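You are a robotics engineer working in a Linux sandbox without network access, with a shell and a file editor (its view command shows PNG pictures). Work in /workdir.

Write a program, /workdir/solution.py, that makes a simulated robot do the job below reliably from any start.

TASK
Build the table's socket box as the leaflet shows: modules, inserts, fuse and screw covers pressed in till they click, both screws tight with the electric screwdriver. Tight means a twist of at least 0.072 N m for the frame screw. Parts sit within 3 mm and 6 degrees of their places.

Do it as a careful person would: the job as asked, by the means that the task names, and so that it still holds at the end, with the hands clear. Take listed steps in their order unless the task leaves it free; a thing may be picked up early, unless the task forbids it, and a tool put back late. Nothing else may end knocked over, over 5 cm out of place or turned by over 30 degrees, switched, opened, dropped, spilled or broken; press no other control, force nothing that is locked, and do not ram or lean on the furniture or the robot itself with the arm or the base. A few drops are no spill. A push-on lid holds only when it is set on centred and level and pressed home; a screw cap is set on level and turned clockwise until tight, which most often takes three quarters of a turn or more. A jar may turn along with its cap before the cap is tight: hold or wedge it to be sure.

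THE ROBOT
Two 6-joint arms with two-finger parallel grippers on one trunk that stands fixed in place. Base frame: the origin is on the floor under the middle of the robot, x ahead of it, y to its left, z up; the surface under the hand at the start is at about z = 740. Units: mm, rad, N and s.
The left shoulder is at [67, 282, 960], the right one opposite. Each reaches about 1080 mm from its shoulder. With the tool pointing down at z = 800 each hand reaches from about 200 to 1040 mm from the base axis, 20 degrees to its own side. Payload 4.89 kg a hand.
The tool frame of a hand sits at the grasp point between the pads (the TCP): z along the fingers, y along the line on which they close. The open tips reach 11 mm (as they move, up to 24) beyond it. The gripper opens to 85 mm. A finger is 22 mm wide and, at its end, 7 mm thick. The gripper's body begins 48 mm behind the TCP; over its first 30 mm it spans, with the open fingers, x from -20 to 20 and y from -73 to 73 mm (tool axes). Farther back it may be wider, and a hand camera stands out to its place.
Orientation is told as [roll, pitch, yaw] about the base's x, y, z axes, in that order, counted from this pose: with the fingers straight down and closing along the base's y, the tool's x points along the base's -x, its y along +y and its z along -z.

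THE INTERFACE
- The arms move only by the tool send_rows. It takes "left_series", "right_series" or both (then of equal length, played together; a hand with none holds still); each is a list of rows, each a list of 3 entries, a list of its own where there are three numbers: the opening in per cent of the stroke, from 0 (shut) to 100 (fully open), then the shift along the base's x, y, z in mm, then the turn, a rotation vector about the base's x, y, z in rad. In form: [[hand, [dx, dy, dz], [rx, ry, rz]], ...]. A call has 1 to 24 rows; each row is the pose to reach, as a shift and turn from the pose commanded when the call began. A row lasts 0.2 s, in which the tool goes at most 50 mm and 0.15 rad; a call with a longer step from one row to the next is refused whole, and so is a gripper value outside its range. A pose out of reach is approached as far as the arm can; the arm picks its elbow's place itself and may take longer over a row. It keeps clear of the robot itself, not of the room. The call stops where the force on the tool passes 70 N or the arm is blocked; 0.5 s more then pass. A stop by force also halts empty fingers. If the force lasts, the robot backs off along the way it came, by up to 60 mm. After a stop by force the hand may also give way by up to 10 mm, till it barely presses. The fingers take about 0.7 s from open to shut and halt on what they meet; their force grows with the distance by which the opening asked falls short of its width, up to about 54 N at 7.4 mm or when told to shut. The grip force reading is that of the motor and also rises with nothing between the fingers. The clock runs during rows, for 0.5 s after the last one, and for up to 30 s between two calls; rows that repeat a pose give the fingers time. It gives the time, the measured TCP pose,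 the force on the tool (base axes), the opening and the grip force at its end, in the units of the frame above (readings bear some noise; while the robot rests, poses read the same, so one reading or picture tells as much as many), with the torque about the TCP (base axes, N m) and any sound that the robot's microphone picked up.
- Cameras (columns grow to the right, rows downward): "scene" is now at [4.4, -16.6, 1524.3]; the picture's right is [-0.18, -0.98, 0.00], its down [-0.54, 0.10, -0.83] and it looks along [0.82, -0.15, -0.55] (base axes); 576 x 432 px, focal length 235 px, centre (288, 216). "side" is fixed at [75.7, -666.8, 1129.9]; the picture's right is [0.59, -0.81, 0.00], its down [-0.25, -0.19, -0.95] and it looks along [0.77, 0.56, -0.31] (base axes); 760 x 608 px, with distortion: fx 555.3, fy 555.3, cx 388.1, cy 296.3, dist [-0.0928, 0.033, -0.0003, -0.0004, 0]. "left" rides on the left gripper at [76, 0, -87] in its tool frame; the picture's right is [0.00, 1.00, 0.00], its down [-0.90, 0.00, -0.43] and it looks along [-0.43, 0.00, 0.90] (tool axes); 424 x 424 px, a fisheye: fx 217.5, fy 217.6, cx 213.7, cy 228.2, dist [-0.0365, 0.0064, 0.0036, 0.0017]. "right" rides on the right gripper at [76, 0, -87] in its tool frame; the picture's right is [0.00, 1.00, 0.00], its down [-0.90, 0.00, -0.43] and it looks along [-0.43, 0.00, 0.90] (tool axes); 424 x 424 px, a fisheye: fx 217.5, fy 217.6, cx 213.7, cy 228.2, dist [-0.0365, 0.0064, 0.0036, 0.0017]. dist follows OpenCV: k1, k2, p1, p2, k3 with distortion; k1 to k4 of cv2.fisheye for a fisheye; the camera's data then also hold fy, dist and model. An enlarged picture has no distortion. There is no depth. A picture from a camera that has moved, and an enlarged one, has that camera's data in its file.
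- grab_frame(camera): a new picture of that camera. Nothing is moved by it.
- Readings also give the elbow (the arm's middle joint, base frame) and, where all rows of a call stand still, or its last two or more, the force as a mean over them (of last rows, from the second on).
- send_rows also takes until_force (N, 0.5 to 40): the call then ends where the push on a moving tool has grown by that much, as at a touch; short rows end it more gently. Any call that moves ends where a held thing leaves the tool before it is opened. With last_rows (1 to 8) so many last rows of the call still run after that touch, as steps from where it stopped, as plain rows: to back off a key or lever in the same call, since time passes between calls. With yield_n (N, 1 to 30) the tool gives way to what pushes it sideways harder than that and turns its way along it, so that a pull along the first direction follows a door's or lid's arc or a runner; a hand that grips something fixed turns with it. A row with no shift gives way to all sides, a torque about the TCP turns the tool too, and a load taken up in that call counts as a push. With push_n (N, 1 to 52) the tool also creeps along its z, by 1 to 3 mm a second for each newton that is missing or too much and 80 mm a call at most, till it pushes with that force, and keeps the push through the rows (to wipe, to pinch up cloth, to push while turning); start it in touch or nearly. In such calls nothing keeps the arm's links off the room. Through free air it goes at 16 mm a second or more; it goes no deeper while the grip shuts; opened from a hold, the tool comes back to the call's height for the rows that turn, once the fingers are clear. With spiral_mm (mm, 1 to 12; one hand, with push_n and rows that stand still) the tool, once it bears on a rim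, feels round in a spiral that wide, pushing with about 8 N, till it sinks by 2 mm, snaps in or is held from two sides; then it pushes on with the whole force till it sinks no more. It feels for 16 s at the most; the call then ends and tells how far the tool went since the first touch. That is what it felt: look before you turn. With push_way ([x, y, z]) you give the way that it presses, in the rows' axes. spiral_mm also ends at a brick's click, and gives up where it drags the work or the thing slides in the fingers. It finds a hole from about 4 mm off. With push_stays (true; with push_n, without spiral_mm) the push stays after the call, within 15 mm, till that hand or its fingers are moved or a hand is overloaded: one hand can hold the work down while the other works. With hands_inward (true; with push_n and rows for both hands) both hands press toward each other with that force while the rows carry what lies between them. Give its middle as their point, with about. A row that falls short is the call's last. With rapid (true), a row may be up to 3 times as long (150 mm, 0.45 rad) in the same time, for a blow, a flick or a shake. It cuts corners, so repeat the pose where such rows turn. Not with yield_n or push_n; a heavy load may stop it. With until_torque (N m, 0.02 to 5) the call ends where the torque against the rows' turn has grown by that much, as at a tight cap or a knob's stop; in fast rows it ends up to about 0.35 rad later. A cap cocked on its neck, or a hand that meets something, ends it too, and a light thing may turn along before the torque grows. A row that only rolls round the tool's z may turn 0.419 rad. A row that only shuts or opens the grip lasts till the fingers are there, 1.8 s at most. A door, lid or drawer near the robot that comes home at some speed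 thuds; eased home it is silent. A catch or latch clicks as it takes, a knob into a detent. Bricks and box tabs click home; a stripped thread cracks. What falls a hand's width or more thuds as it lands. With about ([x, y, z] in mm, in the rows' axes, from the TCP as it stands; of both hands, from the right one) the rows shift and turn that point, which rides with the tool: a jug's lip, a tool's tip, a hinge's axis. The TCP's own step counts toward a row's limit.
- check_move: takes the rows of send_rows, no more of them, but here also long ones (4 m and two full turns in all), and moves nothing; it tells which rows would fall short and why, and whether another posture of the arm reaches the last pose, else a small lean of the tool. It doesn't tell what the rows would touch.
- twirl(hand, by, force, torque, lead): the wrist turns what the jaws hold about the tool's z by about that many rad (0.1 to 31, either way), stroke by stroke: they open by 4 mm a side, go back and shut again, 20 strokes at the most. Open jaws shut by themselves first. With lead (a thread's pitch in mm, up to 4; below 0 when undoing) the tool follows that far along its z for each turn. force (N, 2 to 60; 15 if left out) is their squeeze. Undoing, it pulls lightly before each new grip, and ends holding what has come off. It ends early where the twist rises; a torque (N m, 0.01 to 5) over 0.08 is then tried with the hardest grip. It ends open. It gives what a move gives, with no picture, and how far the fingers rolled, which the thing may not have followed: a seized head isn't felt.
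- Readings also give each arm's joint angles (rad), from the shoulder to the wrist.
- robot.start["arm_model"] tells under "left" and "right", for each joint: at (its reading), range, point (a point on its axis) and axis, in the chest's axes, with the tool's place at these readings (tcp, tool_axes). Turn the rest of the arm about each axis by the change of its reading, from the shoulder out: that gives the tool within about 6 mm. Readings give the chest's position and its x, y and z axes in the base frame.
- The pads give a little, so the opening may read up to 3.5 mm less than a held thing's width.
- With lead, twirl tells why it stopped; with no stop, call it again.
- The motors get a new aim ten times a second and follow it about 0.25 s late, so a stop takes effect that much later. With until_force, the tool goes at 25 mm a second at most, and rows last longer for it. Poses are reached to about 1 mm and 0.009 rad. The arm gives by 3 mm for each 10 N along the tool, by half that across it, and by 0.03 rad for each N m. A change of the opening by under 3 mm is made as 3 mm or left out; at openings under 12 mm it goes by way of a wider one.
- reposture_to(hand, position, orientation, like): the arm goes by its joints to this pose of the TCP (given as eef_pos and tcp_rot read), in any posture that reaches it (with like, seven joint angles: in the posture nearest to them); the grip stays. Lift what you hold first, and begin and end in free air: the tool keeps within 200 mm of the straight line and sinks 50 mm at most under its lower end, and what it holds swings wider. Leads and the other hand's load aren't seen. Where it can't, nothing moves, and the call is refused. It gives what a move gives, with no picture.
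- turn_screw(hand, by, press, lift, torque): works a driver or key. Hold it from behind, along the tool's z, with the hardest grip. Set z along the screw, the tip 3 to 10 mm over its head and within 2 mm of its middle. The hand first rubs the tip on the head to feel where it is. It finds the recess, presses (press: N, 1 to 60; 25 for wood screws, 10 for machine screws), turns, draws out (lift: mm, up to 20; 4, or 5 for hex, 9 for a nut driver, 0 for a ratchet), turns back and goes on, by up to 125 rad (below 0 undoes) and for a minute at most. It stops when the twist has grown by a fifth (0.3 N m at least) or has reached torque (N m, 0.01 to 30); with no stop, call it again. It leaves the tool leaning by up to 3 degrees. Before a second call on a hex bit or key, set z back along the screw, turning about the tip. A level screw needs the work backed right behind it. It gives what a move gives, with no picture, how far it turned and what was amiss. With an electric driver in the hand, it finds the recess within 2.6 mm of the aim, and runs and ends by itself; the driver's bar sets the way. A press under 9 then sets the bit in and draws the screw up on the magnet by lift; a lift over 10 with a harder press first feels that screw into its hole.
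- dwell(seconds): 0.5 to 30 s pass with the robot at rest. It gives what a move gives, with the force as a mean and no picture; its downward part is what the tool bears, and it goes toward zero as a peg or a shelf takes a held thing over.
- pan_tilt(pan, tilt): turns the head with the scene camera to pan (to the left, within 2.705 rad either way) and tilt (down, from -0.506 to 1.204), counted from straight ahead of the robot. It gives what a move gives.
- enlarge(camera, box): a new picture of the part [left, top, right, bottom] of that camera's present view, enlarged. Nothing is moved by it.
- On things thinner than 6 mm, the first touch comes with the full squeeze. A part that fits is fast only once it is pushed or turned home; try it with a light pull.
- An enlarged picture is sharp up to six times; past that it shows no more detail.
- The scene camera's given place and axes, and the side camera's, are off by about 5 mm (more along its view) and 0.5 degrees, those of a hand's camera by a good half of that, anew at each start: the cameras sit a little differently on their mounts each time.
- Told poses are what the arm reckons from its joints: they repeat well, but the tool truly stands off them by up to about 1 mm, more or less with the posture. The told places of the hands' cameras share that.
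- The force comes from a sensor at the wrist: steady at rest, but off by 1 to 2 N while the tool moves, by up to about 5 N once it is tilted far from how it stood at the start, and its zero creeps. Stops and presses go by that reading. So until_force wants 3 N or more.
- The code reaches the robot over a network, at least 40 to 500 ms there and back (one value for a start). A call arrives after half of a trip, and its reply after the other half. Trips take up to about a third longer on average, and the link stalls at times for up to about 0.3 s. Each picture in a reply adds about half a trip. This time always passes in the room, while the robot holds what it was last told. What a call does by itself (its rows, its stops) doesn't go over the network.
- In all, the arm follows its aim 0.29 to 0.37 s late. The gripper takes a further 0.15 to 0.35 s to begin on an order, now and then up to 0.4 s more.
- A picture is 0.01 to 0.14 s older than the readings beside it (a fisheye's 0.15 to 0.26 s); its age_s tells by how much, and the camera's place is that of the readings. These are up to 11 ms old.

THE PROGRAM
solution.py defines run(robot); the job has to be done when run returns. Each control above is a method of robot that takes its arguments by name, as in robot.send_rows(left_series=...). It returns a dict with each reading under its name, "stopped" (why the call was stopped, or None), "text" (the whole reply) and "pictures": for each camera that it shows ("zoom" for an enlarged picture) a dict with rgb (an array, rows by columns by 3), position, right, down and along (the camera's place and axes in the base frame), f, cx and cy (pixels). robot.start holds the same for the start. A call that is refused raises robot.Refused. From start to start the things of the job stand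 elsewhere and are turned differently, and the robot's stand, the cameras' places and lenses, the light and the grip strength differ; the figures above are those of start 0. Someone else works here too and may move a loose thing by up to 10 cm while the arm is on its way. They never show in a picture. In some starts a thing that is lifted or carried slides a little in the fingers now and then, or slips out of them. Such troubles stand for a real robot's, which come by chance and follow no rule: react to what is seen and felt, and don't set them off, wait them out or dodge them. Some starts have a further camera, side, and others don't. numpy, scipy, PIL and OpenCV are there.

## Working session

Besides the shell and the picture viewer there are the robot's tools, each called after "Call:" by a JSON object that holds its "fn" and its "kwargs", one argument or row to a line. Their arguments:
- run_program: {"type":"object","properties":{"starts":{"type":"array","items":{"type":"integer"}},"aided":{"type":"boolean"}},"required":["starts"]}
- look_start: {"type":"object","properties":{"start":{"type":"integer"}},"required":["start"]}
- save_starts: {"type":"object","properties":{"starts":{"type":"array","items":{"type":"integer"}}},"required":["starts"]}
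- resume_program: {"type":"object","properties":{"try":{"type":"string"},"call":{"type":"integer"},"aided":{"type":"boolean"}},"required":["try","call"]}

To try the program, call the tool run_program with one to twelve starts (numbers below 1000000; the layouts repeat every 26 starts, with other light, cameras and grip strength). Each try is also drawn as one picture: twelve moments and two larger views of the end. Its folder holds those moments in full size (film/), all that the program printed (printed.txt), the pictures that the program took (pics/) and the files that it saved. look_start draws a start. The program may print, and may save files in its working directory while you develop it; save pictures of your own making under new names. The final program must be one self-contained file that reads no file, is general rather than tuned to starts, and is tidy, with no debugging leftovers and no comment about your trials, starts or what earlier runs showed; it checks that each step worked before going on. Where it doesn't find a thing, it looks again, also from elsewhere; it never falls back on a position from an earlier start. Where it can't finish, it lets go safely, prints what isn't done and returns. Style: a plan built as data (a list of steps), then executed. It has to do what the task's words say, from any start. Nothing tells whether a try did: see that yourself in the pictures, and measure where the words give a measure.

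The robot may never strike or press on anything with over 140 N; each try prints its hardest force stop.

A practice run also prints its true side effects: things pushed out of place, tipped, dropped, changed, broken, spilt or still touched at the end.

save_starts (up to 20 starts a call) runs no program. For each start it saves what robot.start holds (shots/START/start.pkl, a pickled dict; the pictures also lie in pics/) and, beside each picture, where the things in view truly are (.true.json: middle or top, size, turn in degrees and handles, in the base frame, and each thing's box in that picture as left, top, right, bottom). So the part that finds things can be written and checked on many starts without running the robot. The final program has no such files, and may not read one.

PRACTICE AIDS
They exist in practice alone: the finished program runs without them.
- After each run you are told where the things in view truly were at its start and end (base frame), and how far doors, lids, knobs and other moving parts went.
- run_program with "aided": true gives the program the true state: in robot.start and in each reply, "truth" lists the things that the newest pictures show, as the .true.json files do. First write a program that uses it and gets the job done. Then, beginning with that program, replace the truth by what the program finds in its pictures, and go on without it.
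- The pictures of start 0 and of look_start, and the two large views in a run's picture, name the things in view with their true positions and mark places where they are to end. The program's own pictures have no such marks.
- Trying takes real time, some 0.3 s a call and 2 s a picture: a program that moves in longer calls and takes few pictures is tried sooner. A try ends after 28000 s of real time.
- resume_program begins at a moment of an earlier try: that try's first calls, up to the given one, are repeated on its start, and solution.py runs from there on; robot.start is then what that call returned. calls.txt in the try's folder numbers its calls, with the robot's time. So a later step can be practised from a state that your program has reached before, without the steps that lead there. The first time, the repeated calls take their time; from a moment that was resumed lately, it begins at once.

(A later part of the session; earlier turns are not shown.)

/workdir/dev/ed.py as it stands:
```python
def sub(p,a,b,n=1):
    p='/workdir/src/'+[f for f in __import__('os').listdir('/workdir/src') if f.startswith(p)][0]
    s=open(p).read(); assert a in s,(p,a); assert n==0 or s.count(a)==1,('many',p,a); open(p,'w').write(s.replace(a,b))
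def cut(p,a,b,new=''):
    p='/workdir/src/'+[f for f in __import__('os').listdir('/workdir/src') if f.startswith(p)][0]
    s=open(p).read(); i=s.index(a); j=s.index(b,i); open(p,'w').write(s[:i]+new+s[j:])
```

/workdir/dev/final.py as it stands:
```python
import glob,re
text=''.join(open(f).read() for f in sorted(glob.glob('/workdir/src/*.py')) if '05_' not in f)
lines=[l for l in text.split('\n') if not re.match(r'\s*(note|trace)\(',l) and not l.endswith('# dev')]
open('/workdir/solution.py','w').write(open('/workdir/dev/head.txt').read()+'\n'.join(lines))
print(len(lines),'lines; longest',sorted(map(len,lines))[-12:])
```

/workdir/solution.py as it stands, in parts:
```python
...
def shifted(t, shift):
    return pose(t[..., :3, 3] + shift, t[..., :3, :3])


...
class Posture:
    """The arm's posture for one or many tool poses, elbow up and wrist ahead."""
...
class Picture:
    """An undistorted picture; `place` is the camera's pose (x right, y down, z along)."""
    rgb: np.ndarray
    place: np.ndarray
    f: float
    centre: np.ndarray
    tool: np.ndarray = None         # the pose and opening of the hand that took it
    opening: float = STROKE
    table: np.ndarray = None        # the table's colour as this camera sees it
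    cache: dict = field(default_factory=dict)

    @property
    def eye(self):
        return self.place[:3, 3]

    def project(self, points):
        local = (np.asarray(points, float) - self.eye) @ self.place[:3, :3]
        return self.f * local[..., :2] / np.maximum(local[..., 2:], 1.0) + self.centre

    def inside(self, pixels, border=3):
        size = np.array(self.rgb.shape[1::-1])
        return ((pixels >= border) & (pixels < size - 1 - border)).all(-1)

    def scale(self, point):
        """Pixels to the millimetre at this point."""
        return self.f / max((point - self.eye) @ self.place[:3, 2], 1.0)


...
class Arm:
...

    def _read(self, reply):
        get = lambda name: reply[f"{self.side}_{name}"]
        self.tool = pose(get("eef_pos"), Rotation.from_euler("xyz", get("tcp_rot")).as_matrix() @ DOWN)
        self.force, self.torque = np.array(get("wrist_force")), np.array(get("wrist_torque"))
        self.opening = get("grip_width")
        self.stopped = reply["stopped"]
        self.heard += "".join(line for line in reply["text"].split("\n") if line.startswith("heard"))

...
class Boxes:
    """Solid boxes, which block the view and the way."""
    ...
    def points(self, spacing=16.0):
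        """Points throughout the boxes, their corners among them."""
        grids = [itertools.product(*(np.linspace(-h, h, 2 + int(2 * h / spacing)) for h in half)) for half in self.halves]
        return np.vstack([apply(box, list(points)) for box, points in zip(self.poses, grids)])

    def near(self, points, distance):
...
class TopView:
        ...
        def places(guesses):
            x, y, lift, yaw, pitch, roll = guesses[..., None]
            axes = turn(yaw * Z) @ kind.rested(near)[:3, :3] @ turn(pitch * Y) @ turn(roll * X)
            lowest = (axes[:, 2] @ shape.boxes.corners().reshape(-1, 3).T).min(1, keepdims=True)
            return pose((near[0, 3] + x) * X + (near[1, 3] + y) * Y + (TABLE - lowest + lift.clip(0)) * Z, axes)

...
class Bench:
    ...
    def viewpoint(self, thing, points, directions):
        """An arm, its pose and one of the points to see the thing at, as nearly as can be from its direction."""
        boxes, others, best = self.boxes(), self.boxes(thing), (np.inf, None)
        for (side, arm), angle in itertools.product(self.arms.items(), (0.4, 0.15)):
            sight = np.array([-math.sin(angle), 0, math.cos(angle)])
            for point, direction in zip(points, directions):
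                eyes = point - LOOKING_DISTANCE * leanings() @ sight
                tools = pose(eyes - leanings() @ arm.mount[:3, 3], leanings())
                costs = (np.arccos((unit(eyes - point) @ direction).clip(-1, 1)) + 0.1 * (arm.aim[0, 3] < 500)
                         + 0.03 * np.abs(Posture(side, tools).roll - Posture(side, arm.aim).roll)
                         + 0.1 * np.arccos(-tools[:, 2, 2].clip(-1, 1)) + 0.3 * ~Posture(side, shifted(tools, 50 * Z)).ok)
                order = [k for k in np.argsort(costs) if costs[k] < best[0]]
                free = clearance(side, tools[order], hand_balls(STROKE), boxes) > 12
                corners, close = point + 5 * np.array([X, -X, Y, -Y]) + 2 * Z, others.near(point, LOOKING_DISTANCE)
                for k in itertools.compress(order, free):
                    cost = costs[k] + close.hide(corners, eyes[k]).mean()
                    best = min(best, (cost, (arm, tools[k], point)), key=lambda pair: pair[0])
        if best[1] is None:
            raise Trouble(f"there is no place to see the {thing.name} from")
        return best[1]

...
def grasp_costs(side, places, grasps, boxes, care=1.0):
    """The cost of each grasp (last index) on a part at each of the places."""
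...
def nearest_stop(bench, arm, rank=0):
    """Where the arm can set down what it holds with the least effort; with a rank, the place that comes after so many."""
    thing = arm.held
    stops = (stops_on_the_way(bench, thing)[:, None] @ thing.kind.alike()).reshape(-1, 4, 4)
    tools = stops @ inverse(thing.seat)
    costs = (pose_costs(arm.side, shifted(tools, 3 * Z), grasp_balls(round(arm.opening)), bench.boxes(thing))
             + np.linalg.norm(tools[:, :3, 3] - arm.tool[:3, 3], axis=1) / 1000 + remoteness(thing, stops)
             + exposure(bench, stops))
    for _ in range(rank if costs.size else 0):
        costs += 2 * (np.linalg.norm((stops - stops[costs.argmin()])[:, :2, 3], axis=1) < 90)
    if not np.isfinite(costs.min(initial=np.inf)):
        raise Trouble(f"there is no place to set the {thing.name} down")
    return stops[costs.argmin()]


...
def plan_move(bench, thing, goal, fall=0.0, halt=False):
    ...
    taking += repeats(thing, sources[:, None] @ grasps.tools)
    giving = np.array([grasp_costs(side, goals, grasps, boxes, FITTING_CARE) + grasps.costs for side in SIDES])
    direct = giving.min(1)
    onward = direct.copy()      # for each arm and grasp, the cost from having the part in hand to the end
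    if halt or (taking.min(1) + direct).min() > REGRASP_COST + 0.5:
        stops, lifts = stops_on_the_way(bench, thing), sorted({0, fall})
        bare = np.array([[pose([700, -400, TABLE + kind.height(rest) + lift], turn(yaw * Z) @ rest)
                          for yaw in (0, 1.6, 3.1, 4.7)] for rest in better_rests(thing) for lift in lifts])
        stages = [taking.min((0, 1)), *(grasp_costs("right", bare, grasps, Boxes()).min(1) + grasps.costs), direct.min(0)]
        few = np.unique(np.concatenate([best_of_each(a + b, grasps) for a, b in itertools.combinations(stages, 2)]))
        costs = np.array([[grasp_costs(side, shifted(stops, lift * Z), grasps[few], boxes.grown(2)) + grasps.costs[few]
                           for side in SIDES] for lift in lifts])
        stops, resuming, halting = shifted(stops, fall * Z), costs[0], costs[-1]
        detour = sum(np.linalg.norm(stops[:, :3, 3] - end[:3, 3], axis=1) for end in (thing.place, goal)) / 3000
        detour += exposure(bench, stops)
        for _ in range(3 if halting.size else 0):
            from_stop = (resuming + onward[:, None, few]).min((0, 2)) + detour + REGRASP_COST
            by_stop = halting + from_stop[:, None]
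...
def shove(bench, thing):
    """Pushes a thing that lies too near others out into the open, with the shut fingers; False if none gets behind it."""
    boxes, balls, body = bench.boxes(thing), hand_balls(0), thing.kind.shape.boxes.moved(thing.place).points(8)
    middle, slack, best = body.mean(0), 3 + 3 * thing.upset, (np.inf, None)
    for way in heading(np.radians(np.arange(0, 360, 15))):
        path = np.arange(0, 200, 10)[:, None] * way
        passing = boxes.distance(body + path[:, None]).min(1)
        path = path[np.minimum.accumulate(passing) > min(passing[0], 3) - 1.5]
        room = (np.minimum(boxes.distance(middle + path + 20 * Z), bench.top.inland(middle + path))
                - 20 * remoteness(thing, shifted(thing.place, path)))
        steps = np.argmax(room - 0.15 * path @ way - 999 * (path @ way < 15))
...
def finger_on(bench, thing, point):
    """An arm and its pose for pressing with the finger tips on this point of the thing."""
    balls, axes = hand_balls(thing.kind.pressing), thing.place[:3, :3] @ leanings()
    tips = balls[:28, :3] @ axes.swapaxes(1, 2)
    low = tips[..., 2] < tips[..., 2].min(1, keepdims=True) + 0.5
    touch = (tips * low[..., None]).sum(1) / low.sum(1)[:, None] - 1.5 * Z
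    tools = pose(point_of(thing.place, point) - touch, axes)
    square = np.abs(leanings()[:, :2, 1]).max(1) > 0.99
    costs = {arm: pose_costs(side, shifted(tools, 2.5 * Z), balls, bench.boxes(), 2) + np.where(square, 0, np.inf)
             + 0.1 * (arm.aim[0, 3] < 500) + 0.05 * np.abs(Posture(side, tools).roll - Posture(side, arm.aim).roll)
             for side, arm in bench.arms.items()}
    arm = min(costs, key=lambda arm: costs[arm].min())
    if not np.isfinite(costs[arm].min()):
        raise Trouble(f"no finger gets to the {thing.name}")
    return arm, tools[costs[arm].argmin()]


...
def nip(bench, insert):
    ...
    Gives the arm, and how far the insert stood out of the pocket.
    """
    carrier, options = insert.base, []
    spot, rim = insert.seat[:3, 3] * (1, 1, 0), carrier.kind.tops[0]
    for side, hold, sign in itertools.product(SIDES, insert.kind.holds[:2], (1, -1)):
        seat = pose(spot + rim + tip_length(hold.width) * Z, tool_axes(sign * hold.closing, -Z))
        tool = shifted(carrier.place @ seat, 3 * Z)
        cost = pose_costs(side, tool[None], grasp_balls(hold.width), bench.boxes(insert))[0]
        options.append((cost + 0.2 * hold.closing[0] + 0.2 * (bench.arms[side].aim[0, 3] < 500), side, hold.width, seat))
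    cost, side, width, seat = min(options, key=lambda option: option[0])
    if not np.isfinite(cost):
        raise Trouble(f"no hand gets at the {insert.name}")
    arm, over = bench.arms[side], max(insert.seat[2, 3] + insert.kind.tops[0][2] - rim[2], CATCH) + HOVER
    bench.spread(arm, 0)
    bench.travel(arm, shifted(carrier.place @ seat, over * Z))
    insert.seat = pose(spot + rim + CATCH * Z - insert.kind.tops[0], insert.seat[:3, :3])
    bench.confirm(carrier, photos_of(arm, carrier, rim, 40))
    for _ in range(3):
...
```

```bash
cd /workdir; python3 - <<'E'
exec(open('/workdir/dev/ed.py').read())
sub('30','''        grids = [itertools.product(*(np.linspace(-h, h, 2 + int(2 * h / spacing)) for h in half)) for half in self.halves]
''','''        grids = [itertools.product(*(np.linspace(-h, h, 2 + int(2 * h / spacing)) for h in half))
                 for half in self.halves]
''')
sub('55','''                         + 0.1 * np.arccos(-tools[:, 2, 2].clip(-1, 1)) + 0.3 * ~Posture(side, shifted(tools, 50 * Z)).ok)
''','''                         + 0.1 * np.arccos(-tools[:, 2, 2].clip(-1, 1))
                         + 0.3 * ~Posture(side, shifted(tools, 50 * Z)).ok)
''')
sub('60','''    """Where the arm can set down what it holds with the least effort; with a rank, the place that comes after so many."""
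''','''    """Where the arm can set down what it holds with the least effort; with a rank, the next best places."""
''')
sub('60','''        stages = [taking.min((0, 1)), *(grasp_costs("right", bare, grasps, Boxes()).min(1) + grasps.costs), direct.min(0)]
''','''        lying = grasp_costs("right", bare, grasps, Boxes()).min(1) + grasps.costs
        stages = [taking.min((0, 1)), *lying, direct.min(0)]
''')
sub('70','''    """Pushes a thing that lies too near others out into the open, with the shut fingers; False if none gets behind it."""
''','''    """Pushes a thing that lies too near others into the open, with shut fingers; False if no hand gets behind it."""
''')
sub('70','''        options.append((cost + 0.2 * hold.closing[0] + 0.2 * (bench.arms[side].aim[0, 3] < 500), side, hold.width, seat))
''','''        options.append((cost + 0.2 * hold.closing[0] + 0.2 * bench.arms[side].parked, side, hold.width, seat))
''')
sub('70','''+ 0.1 * (arm.aim[0, 3] < 500) + 0.05''','''+ 0.1 * arm.parked + 0.05''')
sub('55','''+ 0.1 * (arm.aim[0, 3] < 500)''','''+ 0.1 * arm.parked''')
sub('20','''    def _read(self, reply):
        get = lambda name: reply[f"{self.side}_{name}"]
''','''    @property
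    def parked(self):
        return self.aim[0, 3] < 500

    def _read(self, reply):
        def get(name):
            return reply[f"{self.side}_{name}"]

''')
E
grep -n "< 500" src/*; python3 dev/final.py; python3 dev/unused.py; awk 'length>120 {print FNR": "length": "$0}' solution.py | cut -c1-200; python3 -c "
import runpy; g=runpy.run_path('/workdir/solution.py'); print(len(g['PLAN']))"; cp solution.py dev/final_081.py; rm -rf dev/src_081; cp -r src dev/src_081
```

```text
src/20_robot.py:138:        return self.aim[0, 3] < 500
2570 lines; longest [118, 119, 119, 119, 119, 119, 119, 119, 120, 120, 120, 120]
unused name run
attrs never read set()
undefined set()
22
```

Call:
{"fn": "run_program", "kwargs": {
  "starts": [110,111,112,113,114,115,116,117,118,119,120,121]
}}

```text
start 110: the program ran to its end; ended at 1857 s after 934 calls; force stops 0; side effects: none; picture: runs/081_start110/film.png
truly, at the start (base frame, mm): socket box housing middle [796.0, 59.0, 760.0], turned -94.0 degrees; power inlet middle [922.0, -59.0, 753.0], turned 177.0 degrees; cable grommet middle [709.0, -197.0, 753.0], turned -30.0 degrees; trim frame middle [710.0, 50.0, 745.0], turned -90.0 degrees; switch module middle [854.0, 348.0, 763.0], turned -163.0 degrees; mains module middle [669.0, 453.0, 762.0], turned 22.0 degrees; mains module middle [919.0, 504.0, 762.0], turned -17.0 degrees; charger module middle [888.0, 236.0, 762.0], turned 167.0 degrees; grey jack carrier middle [756.0, 309.0, 762.0], turned 27.0 degrees; beige jack carrier middle [751.0, 417.0, 762.0], turned -163.0 degrees; blue network insert middle [657.0, -360.0, 747.0], turned 164.0 degrees; yellow network insert middle [653.0, 29.0, 747.0], turned 171.0 degrees; purple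 video insert middle [746.0, -362.0, 747.0], turned 128.0 degrees; green audio insert middle [909.0, -5.0, 747.0], turned -148.0 degrees; fuse carrier middle [729.0, -267.0, 746.0], turned 6.0 degrees; frame screw middle [655.0, -110.0, 744.0], turned -58.0 degrees
truly, at the end (base frame, mm): socket box housing middle [793.0, 57.0, 760.0], turned -93.0 degrees; power inlet middle [804.0, 230.0, 767.0], turned 87.0 degrees; cable grommet middle [784.0, -116.0, 767.0], turned -94.0 degrees; trim frame middle [793.0, 57.0, 785.0], turned 87.0 degrees; switch module middle [800.0, 179.0, 771.0], turned -93.0 degrees; mains module middle [798.0, 131.0, 770.0], turned -93.0 degrees; mains module middle [795.0, 82.0, 770.0], turned -93.0 degrees; charger module middle [792.0, 33.0, 770.0], turned 87.0 degrees; grey jack carrier middle [789.0, -16.0, 770.0], turned -93.0 degrees; beige jack carrier middle [786.0, -65.0, 770.0], turned -93.0 degrees; blue network insert middle [790.0, -6.0, 782.0], turned 86.0 degrees; yellow network insert middle [789.0, -27.0, 782.0], turned -92.0 degrees; purple video insert middle [787.0, -55.0, 782.0], turned 87.0 degrees; green audio insert middle [786.0, -76.0, 782.0], turned -95.0 degrees; fuse carrier middle [800.0, 168.0, 784.0], turned -78.0 degrees; frame screw middle [785.0, -98.0, 785.0], turned 69.0 degrees
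fit carrier the beige carrier: the left arm did not get through (stopped in row 4 (left hand): the held thing left the tool; the commanded pose is now the measured one)
The socket box is built.

start 111: the program ran to its end; ended at 1954 s after 899 calls; force stops 0; side effects: none; picture: runs/081_start111/film.png
truly, at the start (base frame, mm): socket box housing middle [797.0, -79.0, 760.0], turned -88.0 degrees; power inlet middle [697.0, -376.0, 753.0], turned 156.0 degrees; cable grommet middle [914.0, -336.0, 753.0], turned -57.0 degrees; trim frame middle [684.0, -103.0, 745.0], turned 95.0 degrees; switch module middle [905.0, 184.0, 763.0], turned 35.0 degrees; mains module middle [800.0, 305.0, 762.0], turned 14.0 degrees; mains module middle [923.0, 326.0, 762.0], turned 16.0 degrees; charger module middle [935.0, 97.0, 762.0], turned -63.0 degrees; grey jack carrier middle [725.0, 309.0, 762.0], turned -108.0 degrees; beige jack carrier middle [698.0, 152.0, 762.0], turned -161.0 degrees; blue network insert middle [861.0, -565.0, 747.0], turned 145.0 degrees; yellow network insert middle [877.0, -414.0, 747.0], turned 51.0 degrees; purple video insert middle [718.0, -522.0, 747.0], turned 17.0 degrees; green audio insert middle [918.0, -202.0, 747.0], turned 69.0 degrees; fuse carrier middle [769.0, -463.0, 746.0], turned 77.0 degrees; screw cover middle [761.0, -337.0, 745.0], turned 128.0 degrees
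truly, at the end (base frame, mm): socket box housing middle [797.0, -79.0, 760.0], turned -88.0 degrees; power inlet middle [791.0, 94.0, 767.0], turned 92.0 degrees; cable grommet middle [803.0, -252.0, 767.0], turned -88.0 degrees; trim frame middle [797.0, -79.0, 785.0], turned 92.0 degrees; switch module middle [793.0, 43.0, 771.0], turned -88.0 degrees; mains module middle [796.0, -55.0, 770.0], turned -88.0 degrees; mains module middle [794.0, -6.0, 770.0], turned -88.0 degrees; charger module middle [798.0, -104.0, 770.0], turned -88.0 degrees; grey jack carrier middle [799.0, -152.0, 770.0], turned -88.0 degrees; beige jack carrier middle [801.0, -201.0, 770.0], turned -88.0 degrees; blue network insert middle [799.0, -142.0, 782.0], turned 92.0 degrees; yellow network insert middle [800.0, -163.0, 782.0], turned -88.0 degrees; purple video insert middle [801.0, -191.0, 782.0], turned 93.0 degrees; green audio insert middle [801.0, -212.0, 782.0], turned -88.0 degrees; fuse carrier middle [793.0, 32.0, 784.0], turned -72.0 degrees; screw cover middle [791.0, 76.0, 797.0], turned -136.0 degrees
put in the screw 2: the fingers missed the screw 2
The socket box is built.

start 112: the program ran to its end; ended at 1757 s after 879 calls; force stops 0; side effects: none; picture: runs/081_start112/film.png
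truly, at the start (base frame, mm): socket box housing middle [782.0, 17.0, 760.0], turned 78.0 degrees; power inlet middle [735.0, -316.0, 753.0], turned 14.0 degrees; cable grommet middle [910.0, -397.0, 753.0], turned -100.0 degrees; trim frame middle [655.0, 40.0, 745.0], turned -85.0 degrees; switch module middle [852.0, 258.0, 763.0], turned -145.0 degrees; mains module middle [693.0, 500.0, 762.0], turned 21.0 degrees; mains module middle [870.0, 498.0, 762.0], turned 80.0 degrees; charger module middle [799.0, 396.0, 762.0], turned 11.0 degrees; grey jack carrier middle [925.0, 311.0, 762.0], turned -89.0 degrees; beige jack carrier middle [748.0, 273.0, 762.0], turned -45.0 degrees; blue network insert middle [886.0, -103.0, 747.0], turned -162.0 degrees; yellow network insert middle [760.0, -422.0, 747.0], turned 97.0 degrees; purple video insert middle [674.0, -425.0, 747.0], turned -173.0 degrees; green audio insert middle [769.0, -265.0, 747.0], turned 12.0 degrees; fuse carrier middle [977.0, -184.0, 746.0], turned -165.0 degrees; frame screw middle [885.0, 76.0, 743.0], turned -30.0 degrees
truly, at the end (base frame, mm): socket box housing middle [782.0, 17.0, 760.0], turned 78.0 degrees; power inlet middle [745.0, -153.0, 767.0], turned -102.0 degrees; cable grommet middle [819.0, 186.0, 767.0], turned 77.0 degrees; trim frame middle [782.0, 16.0, 785.0], turned -102.0 degrees; switch module middle [756.0, -103.0, 771.0], turned 78.0 degrees; mains module middle [767.0, -55.0, 770.0], turned -102.0 degrees; mains module middle [777.0, -7.0, 770.0], turned -102.0 degrees; charger module middle [787.0, 41.0, 770.0], turned -102.0 degrees; grey jack carrier middle [798.0, 89.0, 770.0], turned 78.0 degrees; beige jack carrier middle [808.0, 136.0, 770.0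], turned 78.0 degrees; blue network insert middle [796.0, 78.0, 782.0], turned -102.0 degrees; yellow network insert middle [800.0, 99.0, 782.0], turned -102.0 degrees; purple video insert middle [806.0, 126.0, 782.0], turned -102.0 degrees; green audio insert middle [810.0, 147.0, 782.0], turned 77.0 degrees; fuse carrier middle [758.0, -92.0, 784.0], turned 107.0 degrees; frame screw middle [815.0, 168.0, 785.0], turned -13.0 degrees
The socket box is built.

start 113: the program ran to its end; ended at 2172 s after 982 calls; force stops 0; side effects: none; picture: runs/081_start113/film.png
truly, at the start (base frame, mm): socket box housing middle [830.0, 100.0, 760.0], turned -90.0 degrees; power inlet middle [900.0, -25.0, 753.0], turned 106.0 degrees; cable grommet middle [683.0, -248.0, 753.0], turned -3.0 degrees; trim frame middle [710.0, 100.0, 745.0], turned -90.0 degrees; switch module middle [766.0, 374.0, 763.0], turned 75.0 degrees; mains module middle [945.0, 163.0, 762.0], turned 178.0 degrees; mains module middle [1033.0, 467.0, 762.0], turned 101.0 degrees; charger module middle [931.0, 34.0, 762.0], turned 171.0 degrees; grey jack carrier middle [672.0, 426.0, 762.0], turned 96.0 degrees; beige jack carrier middle [665.0, 342.0, 762.0], turned -14.0 degrees; blue network insert middle [691.0, -322.0, 747.0], turned -101.0 degrees; yellow network insert middle [754.0, -224.0, 747.0], turned -178.0 degrees; purple video insert middle [680.0, -127.0, 747.0], turned 170.0 degrees; green audio insert middle [875.0, -320.0, 747.0], turned 24.0 degrees; fuse carrier middle [643.0, -174.0, 746.0], turned -149.0 degrees; frame screw middle [624.0, -226.0, 743.0], turned 157.0 degrees
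truly, at the end (base frame, mm): socket box housing middle [829.0, 99.0, 760.0], turned -90.0 degrees; power inlet middle [829.0, 273.0, 767.0], turned 91.0 degrees; cable grommet middle [829.0, -74.0, 767.0], turned -90.0 degrees; trim frame middle [830.0, 100.0, 785.0], turned -90.0 degrees; switch module middle [829.0, 222.0, 771.0], turned -90.0 degrees; mains module middle [829.0, 173.0, 770.0], turned 90.0 degrees; mains module middle [829.0, 124.0, 770.0], turned 90.0 degrees; charger module middle [830.0, 75.0, 770.0], turned 90.0 degrees; grey jack carrier middle [830.0, 26.0, 770.0], turned -90.0 degrees; beige jack carrier middle [830.0, -23.0, 770.0], turned -90.0 degrees; blue network insert middle [829.0, 36.0, 782.0], turned 90.0 degrees; yellow network insert middle [830.0, 15.0, 782.0], turned -90.0 degrees; purple video insert middle [830.0, -13.0, 782.0], turned 91.0 degrees; green audio insert middle [830.0, -34.0, 782.0], turned -91.0 degrees; fuse carrier middle [829.0, 211.0, 784.0], turned 75.0 degrees; frame screw middle [829.0, 254.0, 785.0], turned -114.0 degrees
fit carrier the beige carrier: the left arm did not get through (stopped in row 5 (left hand): the held thing left the tool; the commanded pose is now the measured one)
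put in the screw 2: the right arm did not get through (stopped in row 4 (right hand): the force on the tool changed by as much as was asked; the commanded pose now lies on the row's line, as far along as the tool got)
put in the screw 2: the screw 2 is not where it was
The socket box is built.

start 114: the program ran to its end; ended at 1926 s after 921 calls; force stops 0; side effects: none; picture: runs/081_start114/film.png
truly, at the start (base frame, mm): socket box housing middle [868.0, -61.0, 760.0], turned -107.0 degrees; power inlet middle [677.0, -366.0, 753.0], turned 74.0 degrees; cable grommet middle [765.0, -387.0, 753.0], turned -14.0 degrees; trim frame middle [710.0, -50.0, 745.0], turned -90.0 degrees; switch module middle [676.0, 417.0, 763.0], turned 154.0 degrees; mains module middle [797.0, 247.0, 762.0], turned 100.0 degrees; mains module middle [840.0, 403.0, 762.0], turned -117.0 degrees; charger module middle [876.0, 285.0, 762.0], turned 56.0 degrees; grey jack carrier middle [678.0, 284.0, 762.0], turned 29.0 degrees; beige jack carrier middle [823.0, 168.0, 762.0], turned -112.0 degrees; blue network insert middle [756.0, -457.0, 747.0], turned 135.0 degrees; yellow network insert middle [764.0, -91.0, 747.0], turned 80.0 degrees; purple video insert middle [688.0, -295.0, 747.0], turned -53.0 degrees; green audio insert middle [681.0, -463.0, 747.0], turned 9.0 degrees; fuse carrier middle [862.0, -438.0, 746.0], turned 128.0 degrees; frame screw middle [722.0, -353.0, 744.0], turned 41.0 degrees
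truly, at the end (base frame, mm): socket box housing middle [867.0, -61.0, 760.0], turned -107.0 degrees; power inlet middle [917.0, 105.0, 767.0], turned 73.0 degrees; cable grommet middle [817.0, -227.0, 767.0], turned -106.0 degrees; trim frame middle [867.0, -60.0, 785.0], turned -107.0 degrees; switch module middle [903.0, 56.0, 771.0], turned -107.0 degrees; mains module middle [889.0, 9.0, 770.0], turned 73.0 degrees; mains module middle [874.0, -37.0, 770.0], turned -107.0 degrees; charger module middle [860.0, -84.0, 770.0], turned 73.0 degrees; grey jack carrier middle [846.0, -131.0, 770.0], turned -107.0 degrees; beige jack carrier middle [831.0, -178.0, 770.0], turned -107.0 degrees; blue network insert middle [849.0, -121.0, 782.0], turned 74.0 degrees; yellow network insert middle [842.0, -141.0, 782.0], turned 73.0 degrees; purple video insert middle [834.0, -168.0, 782.0], turned 74.0 degrees; green audio insert middle [828.0, -188.0, 782.0], turned -107.0 degrees; fuse carrier middle [900.0, 46.0, 784.0], turned 168.0 degrees; frame screw middle [912.0, 87.0, 785.0], turned 104.0 degrees
fit in the fuse: the right arm did not get through (stopped in row 9 (right hand): the held thing left the tool; the commanded pose is now the measured one)
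The socket box is built.

start 115: the program ran to its end; ended at 1868 s after 884 calls; force stops 0; side effects: none; picture: runs/081_start115/film.png
truly, at the start (base frame, mm): socket box housing middle [831.0, 51.0, 760.0], turned -92.0 degrees; power inlet middle [995.0, -2.0, 753.0], turned -53.0 degrees; cable grommet middle [662.0, -221.0, 753.0], turned 67.0 degrees; trim frame middle [675.0, 171.0, 745.0], turned 89.0 degrees; switch module middle [965.0, 292.0, 763.0], turned 137.0 degrees; mains module middle [834.0, 276.0, 762.0], turned 95.0 degrees; mains module middle [998.0, 188.0, 762.0], turned 70.0 degrees; charger module middle [927.0, 488.0, 762.0], turned -50.0 degrees; grey jack carrier middle [739.0, 447.0, 762.0], turned -51.0 degrees; beige jack carrier middle [851.0, 367.0, 762.0], turned -85.0 degrees; blue network insert middle [822.0, -369.0, 747.0], turned 34.0 degrees; yellow network insert middle [922.0, -121.0, 747.0], turned -80.0 degrees; purple video insert middle [772.0, -269.0, 747.0], turned 21.0 degrees; green audio insert middle [722.0, -71.0, 747.0], turned -39.0 degrees; fuse carrier middle [744.0, -329.0, 746.0], turned -92.0 degrees; frame screw middle [627.0, -117.0, 744.0], turned -164.0 degrees
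truly, at the end (base frame, mm): socket box housing middle [830.0, 51.0, 760.0], turned -92.0 degrees; power inlet middle [836.0, 224.0, 767.0], turned 88.0 degrees; cable grommet middle [823.0, -122.0, 767.0], turned -92.0 degrees; trim frame middle [830.0, 51.0, 785.0], turned 88.0 degrees; switch module middle [834.0, 173.0, 771.0], turned -92.0 degrees; mains module middle [830.0, 75.0, 770.0], turned 88.0 degrees; mains module middle [832.0, 124.0, 770.0], turned 88.0 degrees; charger module middle [829.0, 26.0, 770.0], turned -92.0 degrees; grey jack carrier middle [827.0, -23.0, 770.0], turned -92.0 degrees; beige jack carrier middle [825.0, -72.0, 770.0], turned -92.0 degrees; blue network insert middle [827.0, -12.0, 782.0], turned 88.0 degrees; yellow network insert middle [827.0, -33.0, 782.0], turned 88.0 degrees; purple video insert middle [826.0, -61.0, 782.0], turned 86.0 degrees; green audio insert middle [825.0, -82.0, 782.0], turned -93.0 degrees; fuse carrier middle [834.0, 162.0, 784.0], turned -151.0 degrees; frame screw middle [824.0, -104.0, 785.0], turned 85.0 degrees
The socket box is built.

start 116: the program ran to its end; ended at 2848 s after 1262 calls; force stops 0; side effects: none; picture: runs/081_start116/film.png
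truly, at the start (base frame, mm): socket box housing middle [838.0, 79.0, 760.0], turned -88.0 degrees; power inlet middle [647.0, -462.0, 753.0], turned -84.0 degrees; cable grommet middle [997.0, -358.0, 753.0], turned -169.0 degrees; trim frame middle [696.0, 136.0, 745.0], turned -92.0 degrees; switch module middle [742.0, 421.0, 763.0], turned -146.0 degrees; mains module middle [819.0, 404.0, 762.0], turned -94.0 degrees; mains module middle [952.0, 439.0, 762.0], turned 69.0 degrees; charger module middle [938.0, 98.0, 762.0], turned -132.0 degrees; grey jack carrier middle [651.0, 433.0, 762.0], turned 149.0 degrees; beige jack carrier middle [898.0, 322.0, 762.0], turned 93.0 degrees; blue network insert middle [899.0, -320.0, 747.0], turned -1.0 degrees; yellow network insert middle [735.0, -219.0, 747.0], turned -68.0 degrees; purple video insert middle [753.0, -142.0, 747.0], turned 173.0 degrees; green audio insert middle [734.0, -347.0, 747.0], turned -5.0 degrees; fuse carrier middle [664.0, -327.0, 746.0], turned -91.0 degrees; frame screw middle [775.0, 19.0, 744.0], turned -126.0 degrees
truly, at the end (base frame, mm): socket box housing middle [838.0, 82.0, 760.0], turned -87.0 degrees; power inlet middle [830.0, 256.0, 767.0], turned 93.0 degrees; cable grommet middle [846.0, -91.0, 767.0], turned -87.0 degrees; trim frame middle [838.0, 83.0, 785.0], turned -87.0 degrees; switch module middle [832.0, 205.0, 771.0], turned -88.0 degrees; mains module middle [837.0, 107.0, 770.0], turned 93.0 degrees; mains module middle [834.0, 156.0, 770.0], turned -87.0 degrees; charger module middle [839.0, 58.0, 770.0], turned -87.0 degrees; grey jack carrier middle [841.0, 9.0, 770.0], turned -87.0 degrees; beige jack carrier middle [843.0, -40.0, 770.0],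 turned -87.0 degrees; blue network insert middle [841.0, 19.0, 782.0], turned -87.0 degrees; yellow network insert middle [842.0, -2.0, 782.0], turned -87.0 degrees; purple video insert middle [843.0, -30.0, 782.0], turned -87.0 degrees; green audio insert middle [844.0, -51.0, 782.0], turned -85.0 degrees; fuse carrier middle [833.0, 194.0, 784.0], turned -147.0 degrees; frame screw middle [831.0, 237.0, 785.0], turned 12.0 degrees
fit in the grommet: the grommet is not where it was
fit in the cover 2: the cover 2 does not go home
fit in the cover 2: the fingers missed the cover 2
fit in the cover 2: the cover 2 does not go in
fit in the cover 2: the cover 2 does not go in
fit in the cover 2: the cover 2 does not go in
fit in the cover 2: the cover 2 does not go in
Not done: fit in the cover 2

start 117: the program ran to its end; ended at 1929 s after 911 calls; force stops 0; side effects: none; picture: runs/081_start117/film.png
truly, at the start (base frame, mm): socket box housing middle [836.0, 3.0, 760.0], turned -92.0 degrees; power inlet middle [655.0, -305.0, 753.0], turned 28.0 degrees; cable grommet middle [738.0, -291.0, 753.0], turned -125.0 degrees; trim frame middle [673.0, -5.0, 745.0], turned -86.0 degrees; switch module middle [671.0, 236.0, 763.0], turned -155.0 degrees; mains module middle [928.0, 268.0, 762.0], turned -30.0 degrees; mains module middle [1036.0, 366.0, 762.0], turned -56.0 degrees; charger module middle [867.0, 349.0, 762.0], turned -109.0 degrees; grey jack carrier middle [756.0, 373.0, 762.0], turned 19.0 degrees; beige jack carrier middle [925.0, 88.0, 762.0], turned -35.0 degrees; blue network insert middle [881.0, -321.0, 747.0], turned 97.0 degrees; yellow network insert middle [973.0, -351.0, 747.0], turned -51.0 degrees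; purple video insert middle [943.0, -180.0, 747.0], turned 96.0 degrees; green audio insert middle [741.0, -232.0, 747.0], turned -52.0 degrees; fuse carrier middle [956.0, -30.0, 746.0], turned 4.0 degrees; frame screw middle [945.0, 20.0, 744.0], turned 123.0 degrees
truly, at the end (base frame, mm): socket box housing middle [836.0, 3.0, 760.0], turned -92.0 degrees; power inlet middle [841.0, 177.0, 767.0], turned 88.0 degrees; cable grommet middle [831.0, -170.0, 767.0], turned -92.0 degrees; trim frame middle [837.0, 3.0, 785.0], turned -92.0 degrees; switch module middle [840.0, 126.0, 771.0], turned -92.0 degrees; mains module middle [839.0, 77.0, 770.0], turned -92.0 degrees; mains module middle [837.0, 28.0, 770.0], turned -92.0 degrees; charger module middle [836.0, -21.0, 770.0], turned 88.0 degrees; grey jack carrier middle [834.0, -70.0, 770.0], turned -92.0 degrees; beige jack carrier middle [833.0, -119.0, 770.0], turned -92.0 degrees; blue network insert middle [834.0, -60.0, 782.0], turned -93.0 degrees; yellow network insert middle [834.0, -81.0, 782.0], turned -91.0 degrees; purple video insert middle [833.0, -109.0, 782.0], turned 87.0 degrees; green audio insert middle [832.0, -130.0, 782.0], turned -91.0 degrees; fuse carrier middle [840.0, 115.0, 784.0], turned 172.0 degrees; frame screw middle [841.0, 158.0, 785.0], turned 12.0 degrees
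The socket box is built.

start 118: the program ran to its end; ended at 2473 s after 979 calls; force stops 0; side effects: none; picture: runs/081_start118/film.png
truly, at the start (base frame, mm): socket box housing middle [815.0, -22.0, 760.0], turned 91.0 degrees; power inlet middle [648.0, -281.0, 753.0], turned -176.0 degrees; cable grommet middle [643.0, -394.0, 753.0], turned 153.0 degrees; trim frame middle [731.0, -16.0, 745.0], turned -89.0 degrees; switch module middle [939.0, 121.0, 763.0], turned 86.0 degrees; mains module middle [782.0, 239.0, 762.0], turned 102.0 degrees; mains module middle [878.0, 367.0, 762.0], turned 45.0 degrees; charger module middle [712.0, 442.0, 762.0], turned -115.0 degrees; grey jack carrier middle [853.0, 267.0, 762.0], turned 21.0 degrees; beige jack carrier middle [765.0, 366.0, 762.0], turned -110.0 degrees; blue network insert middle [901.0, -424.0, 747.0], turned 54.0 degrees; yellow network insert middle [879.0, 52.0, 747.0], turned -144.0 degrees; purple video insert middle [948.0, -77.0, 747.0], turned -130.0 degrees; green audio insert middle [880.0, -102.0, 747.0], turned -132.0 degrees; fuse carrier middle [651.0, -158.0, 746.0], turned 29.0 degrees; frame screw middle [642.0, -117.0, 743.0], turned -145.0 degrees
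truly, at the end (base frame, mm): socket box housing middle [812.0, -23.0, 760.0], turned 92.0 degrees; power inlet middle [817.0, -197.0, 767.0], turned -88.0 degrees; cable grommet middle [807.0, 150.0, 767.0], turned 92.0 degrees; trim frame middle [811.0, -23.0, 785.0], turned 92.0 degrees; switch module middle [816.0, -146.0, 771.0], turned 91.0 degrees; mains module middle [814.0, -97.0, 770.0], turned -88.0 degrees; mains module middle [813.0, -48.0, 770.0], turned -88.0 degrees; charger module middle [811.0, 1.0, 770.0], turned 92.0 degrees; grey jack carrier middle [810.0, 50.0, 770.0], turned 92.0 degrees; beige jack carrier middle [808.0, 99.0, 770.0], turned 92.0 degrees; blue network insert middle [810.0, 40.0, 782.0], turned 92.0 degrees; yellow network insert middle [809.0, 61.0, 782.0], turned 92.0 degrees; purple video insert middle [808.0, 89.0, 782.0], turned 93.0 degrees; green audio insert middle [808.0, 110.0, 782.0], turned 90.0 degrees; fuse carrier middle [815.0, -135.0, 784.0], turned 151.0 degrees; frame screw middle [817.0, -178.0, 785.0], turned 102.0 degrees
fit in the mains 1: the mains 1 is not where it was
The socket box is built.

start 119: the program ran to its end; ended at 2810 s after 1308 calls; force stops 0; side effects: none; picture: runs/081_start119/film.png
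truly, at the start (base frame, mm): socket box housing middle [812.0, 65.0, 760.0], turned 91.0 degrees; power inlet middle [645.0, 38.0, 753.0], turned 109.0 degrees; cable grommet middle [728.0, -328.0, 753.0], turned 150.0 degrees; trim frame middle [731.0, 39.0, 745.0], turned -91.0 degrees; switch module middle [946.0, 483.0, 763.0], turned 102.0 degrees; mains module middle [920.0, 213.0, 762.0], turned -165.0 degrees; mains module middle [921.0, 356.0, 762.0], turned 6.0 degrees; charger module middle [842.0, 387.0, 762.0], turned -12.0 degrees; grey jack carrier middle [731.0, 455.0, 762.0], turned 103.0 degrees; beige jack carrier middle [747.0, 304.0, 762.0], turned 5.0 degrees; blue network insert middle [685.0, -188.0, 747.0], turned 44.0 degrees; yellow network insert middle [931.0, 2.0, 747.0], turned 18.0 degrees; purple video insert middle [902.0, -55.0, 747.0], turned 54.0 degrees; green audio insert middle [732.0, -235.0, 747.0], turned 158.0 degrees; fuse carrier middle [877.0, -379.0, 746.0], turned -52.0 degrees; frame screw middle [867.0, -462.0, 743.0], turned -119.0 degrees
truly, at the end (base frame, mm): socket box housing middle [813.0, 65.0, 760.0], turned 91.0 degrees; power inlet middle [815.0, -108.0, 767.0], turned -89.0 degrees; cable grommet middle [811.0, 238.0, 767.0], turned 91.0 degrees; trim frame middle [812.0, 65.0, 785.0], turned -89.0 degrees; switch module middle [814.0, -57.0, 772.0], turned 91.0 degrees; mains module middle [814.0, -8.0, 770.0], turned 91.0 degrees; mains module middle [813.0, 41.0, 770.0], turned -89.0 degrees; charger module middle [812.0, 90.0, 770.0], turned -89.0 degrees; grey jack carrier middle [812.0, 139.0, 770.0], turned 91.0 degrees; beige jack carrier middle [811.0, 188.0, 770.0], turned 91.0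 degrees; blue network insert middle [812.0, 128.0, 782.0], turned 90.0 degrees; yellow network insert middle [812.0, 149.0, 782.0], turned -89.0 degrees; purple video insert middle [811.0, 177.0, 782.0], turned 90.0 degrees; green audio insert middle [811.0, 198.0, 782.0], turned -91.0 degrees; fuse carrier middle [814.0, -46.0, 785.0], turned -74.0 degrees; frame screw middle [811.0, 220.0, 785.0], turned 55.0 degrees
fit carrier the grey carrier: the left arm did not get through (stopped in row 5 (left hand): the held thing left the tool; the commanded pose is now the measured one)
fit in the yellow insert: the right arm did not get through (stopped in row 8 (right hand): the held thing left the tool; the commanded pose is now the measured one)
fit in the purple insert: the left arm did not get through (stopped in row 17 (left hand): the held thing left the tool; the commanded pose is now the measured one)
fit in the purple insert: the left arm did not get through (stopped in row 7 (left hand): the held thing left the tool; the commanded pose is now the measured one)
tighten the screw 2: the screw 2 does not tighten
The socket box is built.

start 120: the program ran to its end; ended at 1802 s after 852 calls; force stops 0; side effects: none; picture: runs/081_start120/film.png
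truly, at the start (base frame, mm): socket box housing middle [843.0, -102.0, 760.0], turned -86.0 degrees; power inlet middle [763.0, -486.0, 753.0], turned -158.0 degrees; cable grommet middle [942.0, -210.0, 753.0], turned 34.0 degrees; trim frame middle [716.0, -77.0, 745.0], turned -90.0 degrees; switch module middle [756.0, 157.0, 763.0], turned 3.0 degrees; mains module middle [945.0, 123.0, 762.0], turned -150.0 degrees; mains module middle [1000.0, -73.0, 762.0], turned 65.0 degrees; charger module middle [682.0, 280.0, 762.0], turned -159.0 degrees; grey jack carrier middle [770.0, 313.0, 762.0], turned -140.0 degrees; beige jack carrier middle [845.0, 156.0, 762.0], turned -143.0 degrees; blue network insert middle [653.0, -171.0, 747.0], turned 46.0 degrees; yellow network insert middle [832.0, -562.0, 747.0], turned 144.0 degrees; purple video insert middle [700.0, -288.0, 747.0], turned 148.0 degrees; green audio insert middle [767.0, -389.0, 747.0], turned -81.0 degrees; fuse carrier middle [697.0, -532.0, 746.0], turned 153.0 degrees; frame screw middle [696.0, -452.0, 744.0], turned 159.0 degrees
truly, at the end (base frame, mm): socket box housing middle [844.0, -102.0, 760.0], turned -87.0 degrees; power inlet middle [833.0, 71.0, 767.0], turned 93.0 degrees; cable grommet middle [855.0, -275.0, 767.0], turned -86.0 degrees; trim frame middle [844.0, -102.0, 785.0], turned -87.0 degrees; switch module middle [836.0, 20.0, 771.0], turned -86.0 degrees; mains module middle [839.0, -29.0, 770.0], turned 94.0 degrees; mains module middle [842.0, -78.0, 770.0], turned 93.0 degrees; charger module middle [845.0, -126.0, 770.0], turned 93.0 degrees; grey jack carrier middle [848.0, -175.0, 770.0], turned -87.0 degrees; beige jack carrier middle [851.0, -224.0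, 770.0], turned -87.0 degrees; blue network insert middle [848.0, -165.0, 782.0], turned 93.0 degrees; yellow network insert middle [849.0, -186.0, 782.0], turned -85.0 degrees; purple video insert middle [851.0, -214.0, 782.0], turned 94.0 degrees; green audio insert middle [852.0, -235.0, 782.0], turned -86.0 degrees; fuse carrier middle [837.0, 9.0, 784.0], turned 166.0 degrees; frame screw middle [834.0, 53.0, 785.0], turned 17.0 degrees
fit in the mains 1: the mains 1 is not where it was
The socket box is built.

start 121: the program ran to its end; ended at 2127 s after 1052 calls; force stops 0; side effects: none; picture: runs/081_start121/film.png
truly, at the start (base frame, mm): socket box housing middle [830.0, 100.0, 760.0], turned -90.0 degrees; power inlet middle [697.0, -154.0, 753.0], turned -53.0 degrees; cable grommet middle [970.0, 19.0, 753.0], turned 56.0 degrees; trim frame middle [712.0, 193.0, 745.0], turned -104.0 degrees; switch module middle [787.0, 443.0, 763.0], turned 17.0 degrees; mains module middle [949.0, 516.0, 762.0], turned -19.0 degrees; mains module middle [678.0, 517.0, 762.0], turned -98.0 degrees; charger module middle [963.0, 143.0, 762.0], turned -160.0 degrees; grey jack carrier middle [917.0, 367.0, 762.0], turned -40.0 degrees; beige jack carrier middle [939.0, 282.0, 762.0], turned -114.0 degrees; blue network insert middle [757.0, -318.0, 747.0], turned 149.0 degrees; yellow network insert middle [969.0, -296.0, 747.0], turned 165.0 degrees; purple video insert middle [716.0, -56.0, 747.0], turned -87.0 degrees; green audio insert middle [724.0, -270.0, 747.0], turned 54.0 degrees; fuse carrier middle [632.0, -259.0, 746.0], turned 81.0 degrees; frame screw middle [998.0, 58.0, 743.0], turned -46.0 degrees
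truly, at the end (base frame, mm): socket box housing middle [830.0, 100.0, 760.0], turned -90.0 degrees; power inlet middle [830.0, 273.0, 767.0], turned 90.0 degrees; cable grommet middle [829.0, -74.0, 767.0], turned -90.0 degrees; trim frame middle [830.0, 100.0, 785.0], turned 90.0 degrees; switch module middle [830.0, 222.0, 771.0], turned -90.0 degrees; mains module middle [830.0, 173.0, 770.0], turned -90.0 degrees; mains module middle [830.0, 124.0, 770.0], turned 90.0 degrees; charger module middle [830.0, 75.0, 770.0], turned -90.0 degrees; grey jack carrier middle [829.0, 26.0, 770.0], turned -90.0 degrees; beige jack carrier middle [829.0, -23.0, 770.0], turned -90.0 degrees; blue network insert middle [829.0, 37.0, 782.0], turned 89.0 degrees; yellow network insert middle [829.0, 16.0, 782.0], turned -92.0 degrees; purple video insert middle [829.0, -12.0, 782.0], turned 90.0 degrees; green audio insert middle [829.0, -33.0, 782.0], turned -91.0 degrees; fuse carrier middle [830.0, 211.0, 784.0], turned -129.0 degrees; frame screw middle [830.0, 255.0, 785.0], turned -103.0 degrees
fit carrier the beige carrier: the left arm did not get through (stopped in row 6 (left hand): the held thing left the tool; the commanded pose is now the measured one)
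fit carrier the beige carrier: the beige carrier is not where it was
put in the screw 2: the fingers missed the screw 2
The socket box is built.
```

```bash
cd /workdir; cmp solution.py dev/final_081.py && echo same; ls runs/081_start116 runs/081_start116/film; ls runs/081_start116/pics | wc -l; ls runs/081_start116/pics | tail -50 | tr '\n' ' '; tail -5 runs/081_start116/calls.txt | cut -c1-200; cat dev/p.py
```

```text
same
runs/081_start116:
calls.txt
film
film.png
pics
printed.txt
solution.py

runs/081_start116/film:
00_0s.png
01_81s.png
02_158s.png
03_256s.png
04_406s.png
05_633s.png
06_973s.png
07_1198s.png
08_1474s.png
09_1814s.png
10_2359s.png
11_2848s.png
492
807_zoom.json 807_zoom.png 814_zoom.json 814_zoom.png 818_zoom.json 818_zoom.png 829_zoom.json 829_zoom.png 831_zoom.json 831_zoom.png 840_zoom.json 840_zoom.png 841_zoom.json 841_zoom.png 852_zoom.json 852_zoom.png 871_zoom.json 871_zoom.png 890_zoom.json 890_zoom.png 901_zoom.json 901_zoom.png 906_zoom.json 906_zoom.png 916_zoom.json 916_zoom.png 918_zoom.json 918_zoom.png 935_zoom.json 935_zoom.png 940_zoom.json 940_zoom.png 950_zoom.json 950_zoom.png 952_zoom.json 952_zoom.png 985_zoom.json 985_zoom.png 987_zoom.json 987_zoom.png 989_zoom.json 989_zoom.png 991_zoom.json 991_zoom.png 993_zoom.json 993_zoom.png 995_zoom.json 995_zoom.png 999_zoom.json 999_zoom.png 1258 2837.9 s send_rows
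1259 2841.1 s send_rows
1260 2842.6 s send_rows
1261 2844.1 s send_rows
1262 2848.0 s send_rows
import sys,glob,cv2,numpy as np,os
run=glob.glob(f'/workdir/runs/{sys.argv[1]}*')[-1]
fs=sorted(glob.glob(run+'/pics/*.png'),key=lambda f:int(os.path.basename(f).split('_')[0]))
a,b=map(int,sys.argv[2].split(':'))
fs=[f for f in fs if a<=int(os.path.basename(f).split('_')[0])<=b]
size=int(sys.argv[3]) if len(sys.argv)>3 else 400; cols=min(len(fs),1600//size)
M=np.zeros(((len(fs)+cols-1)//cols*size,cols*size,3),'u1')
for k,f in enumerate(fs):
    im=cv2.resize(cv2.imread(f),(size,size),interpolation=cv2.INTER_AREA); cv2.putText(im,os.path.basename(f)[:-4],(3,14),0,0.5,(0,255,255),1)
    M[k//cols*size:(k//cols+1)*size,k%cols*size:(k%cols+1)*size]=im
cv2.imwrite('/workdir/pics/m.png',M)
```

View /workdir/runs/081_start116/film.png

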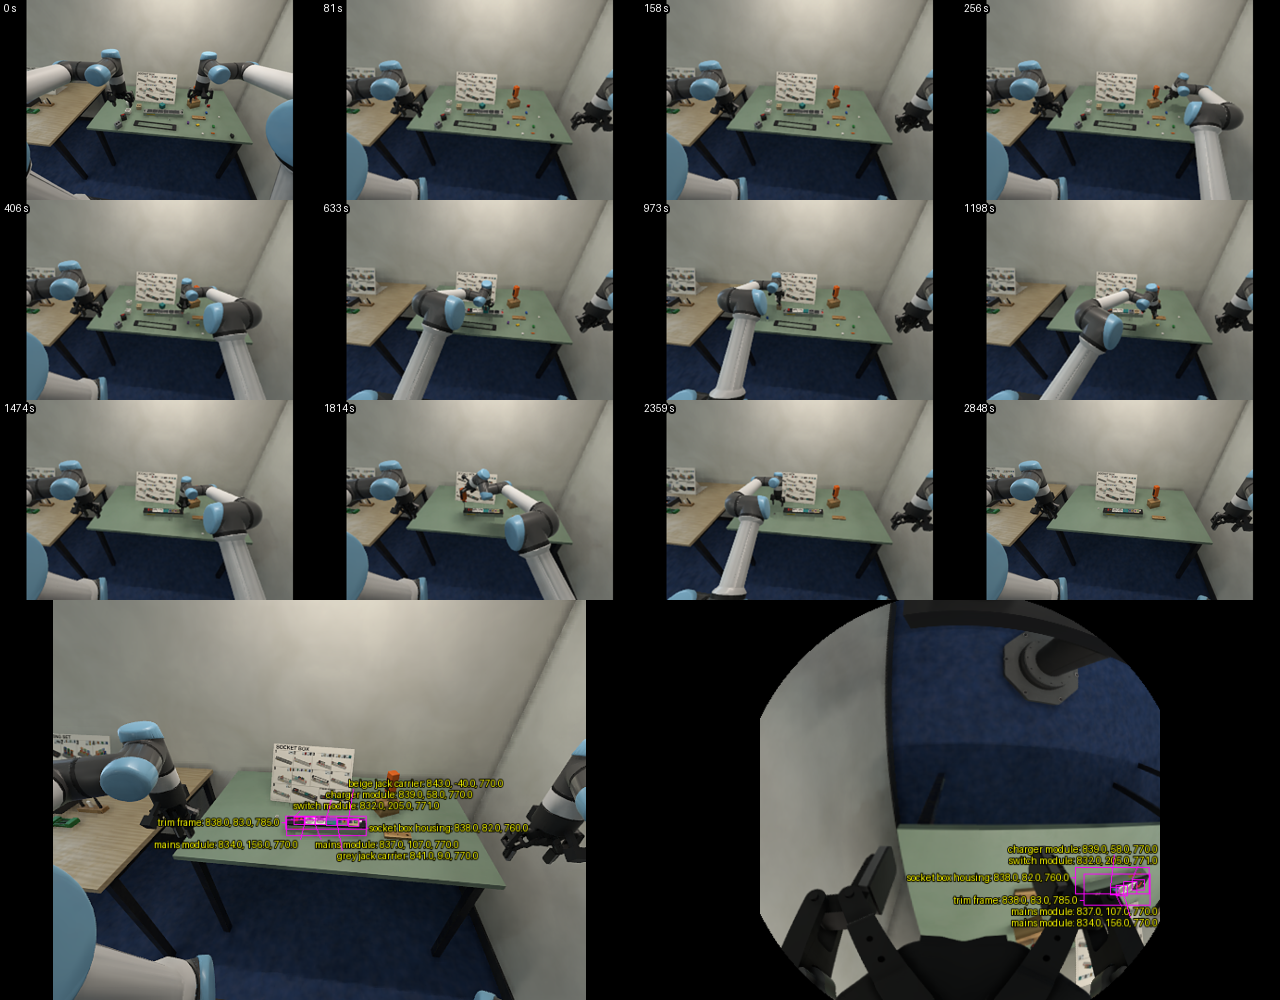

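```bash
cd /workdir; ls runs/081_start116/pics | grep png | sed 's/_.*//' | sort -n | awk '$1>895' | tr '\n' ' '; python3 dev/p.py 081_start116 900:953 400; cp pics/m.png pics/m1.png;  python3 dev/p.py 081_start116 1010:1262 200
```

```text
901 906 916 918 935 940 950 952 985 987 989 991 993 995 999 1001 1003 1005 1007 1009 1013 1022 1025 1027 1029 1031 1033 1037 1039 1041 1043 1045 1047 1049 1052 1055 1058 1062 1067 1077 1079 1095 1102 1104 1106 1108 1110 1112 1116 1118 1120 1122 1124 1126 1130 1134 1137 1140 1143 1147 1156 1158 1173 1181 1183 1185 1187 1189 1191 1195 1197 1199 1201 1203 1205 1207 1210 1213 1216 1219 1224 1233 1250 1257 1259 1261 1263 1265 1267 1271 1273 1275 1277 1279 1281 1283 1286 1289 1292 1295 1300 1310 1312 1327 
```

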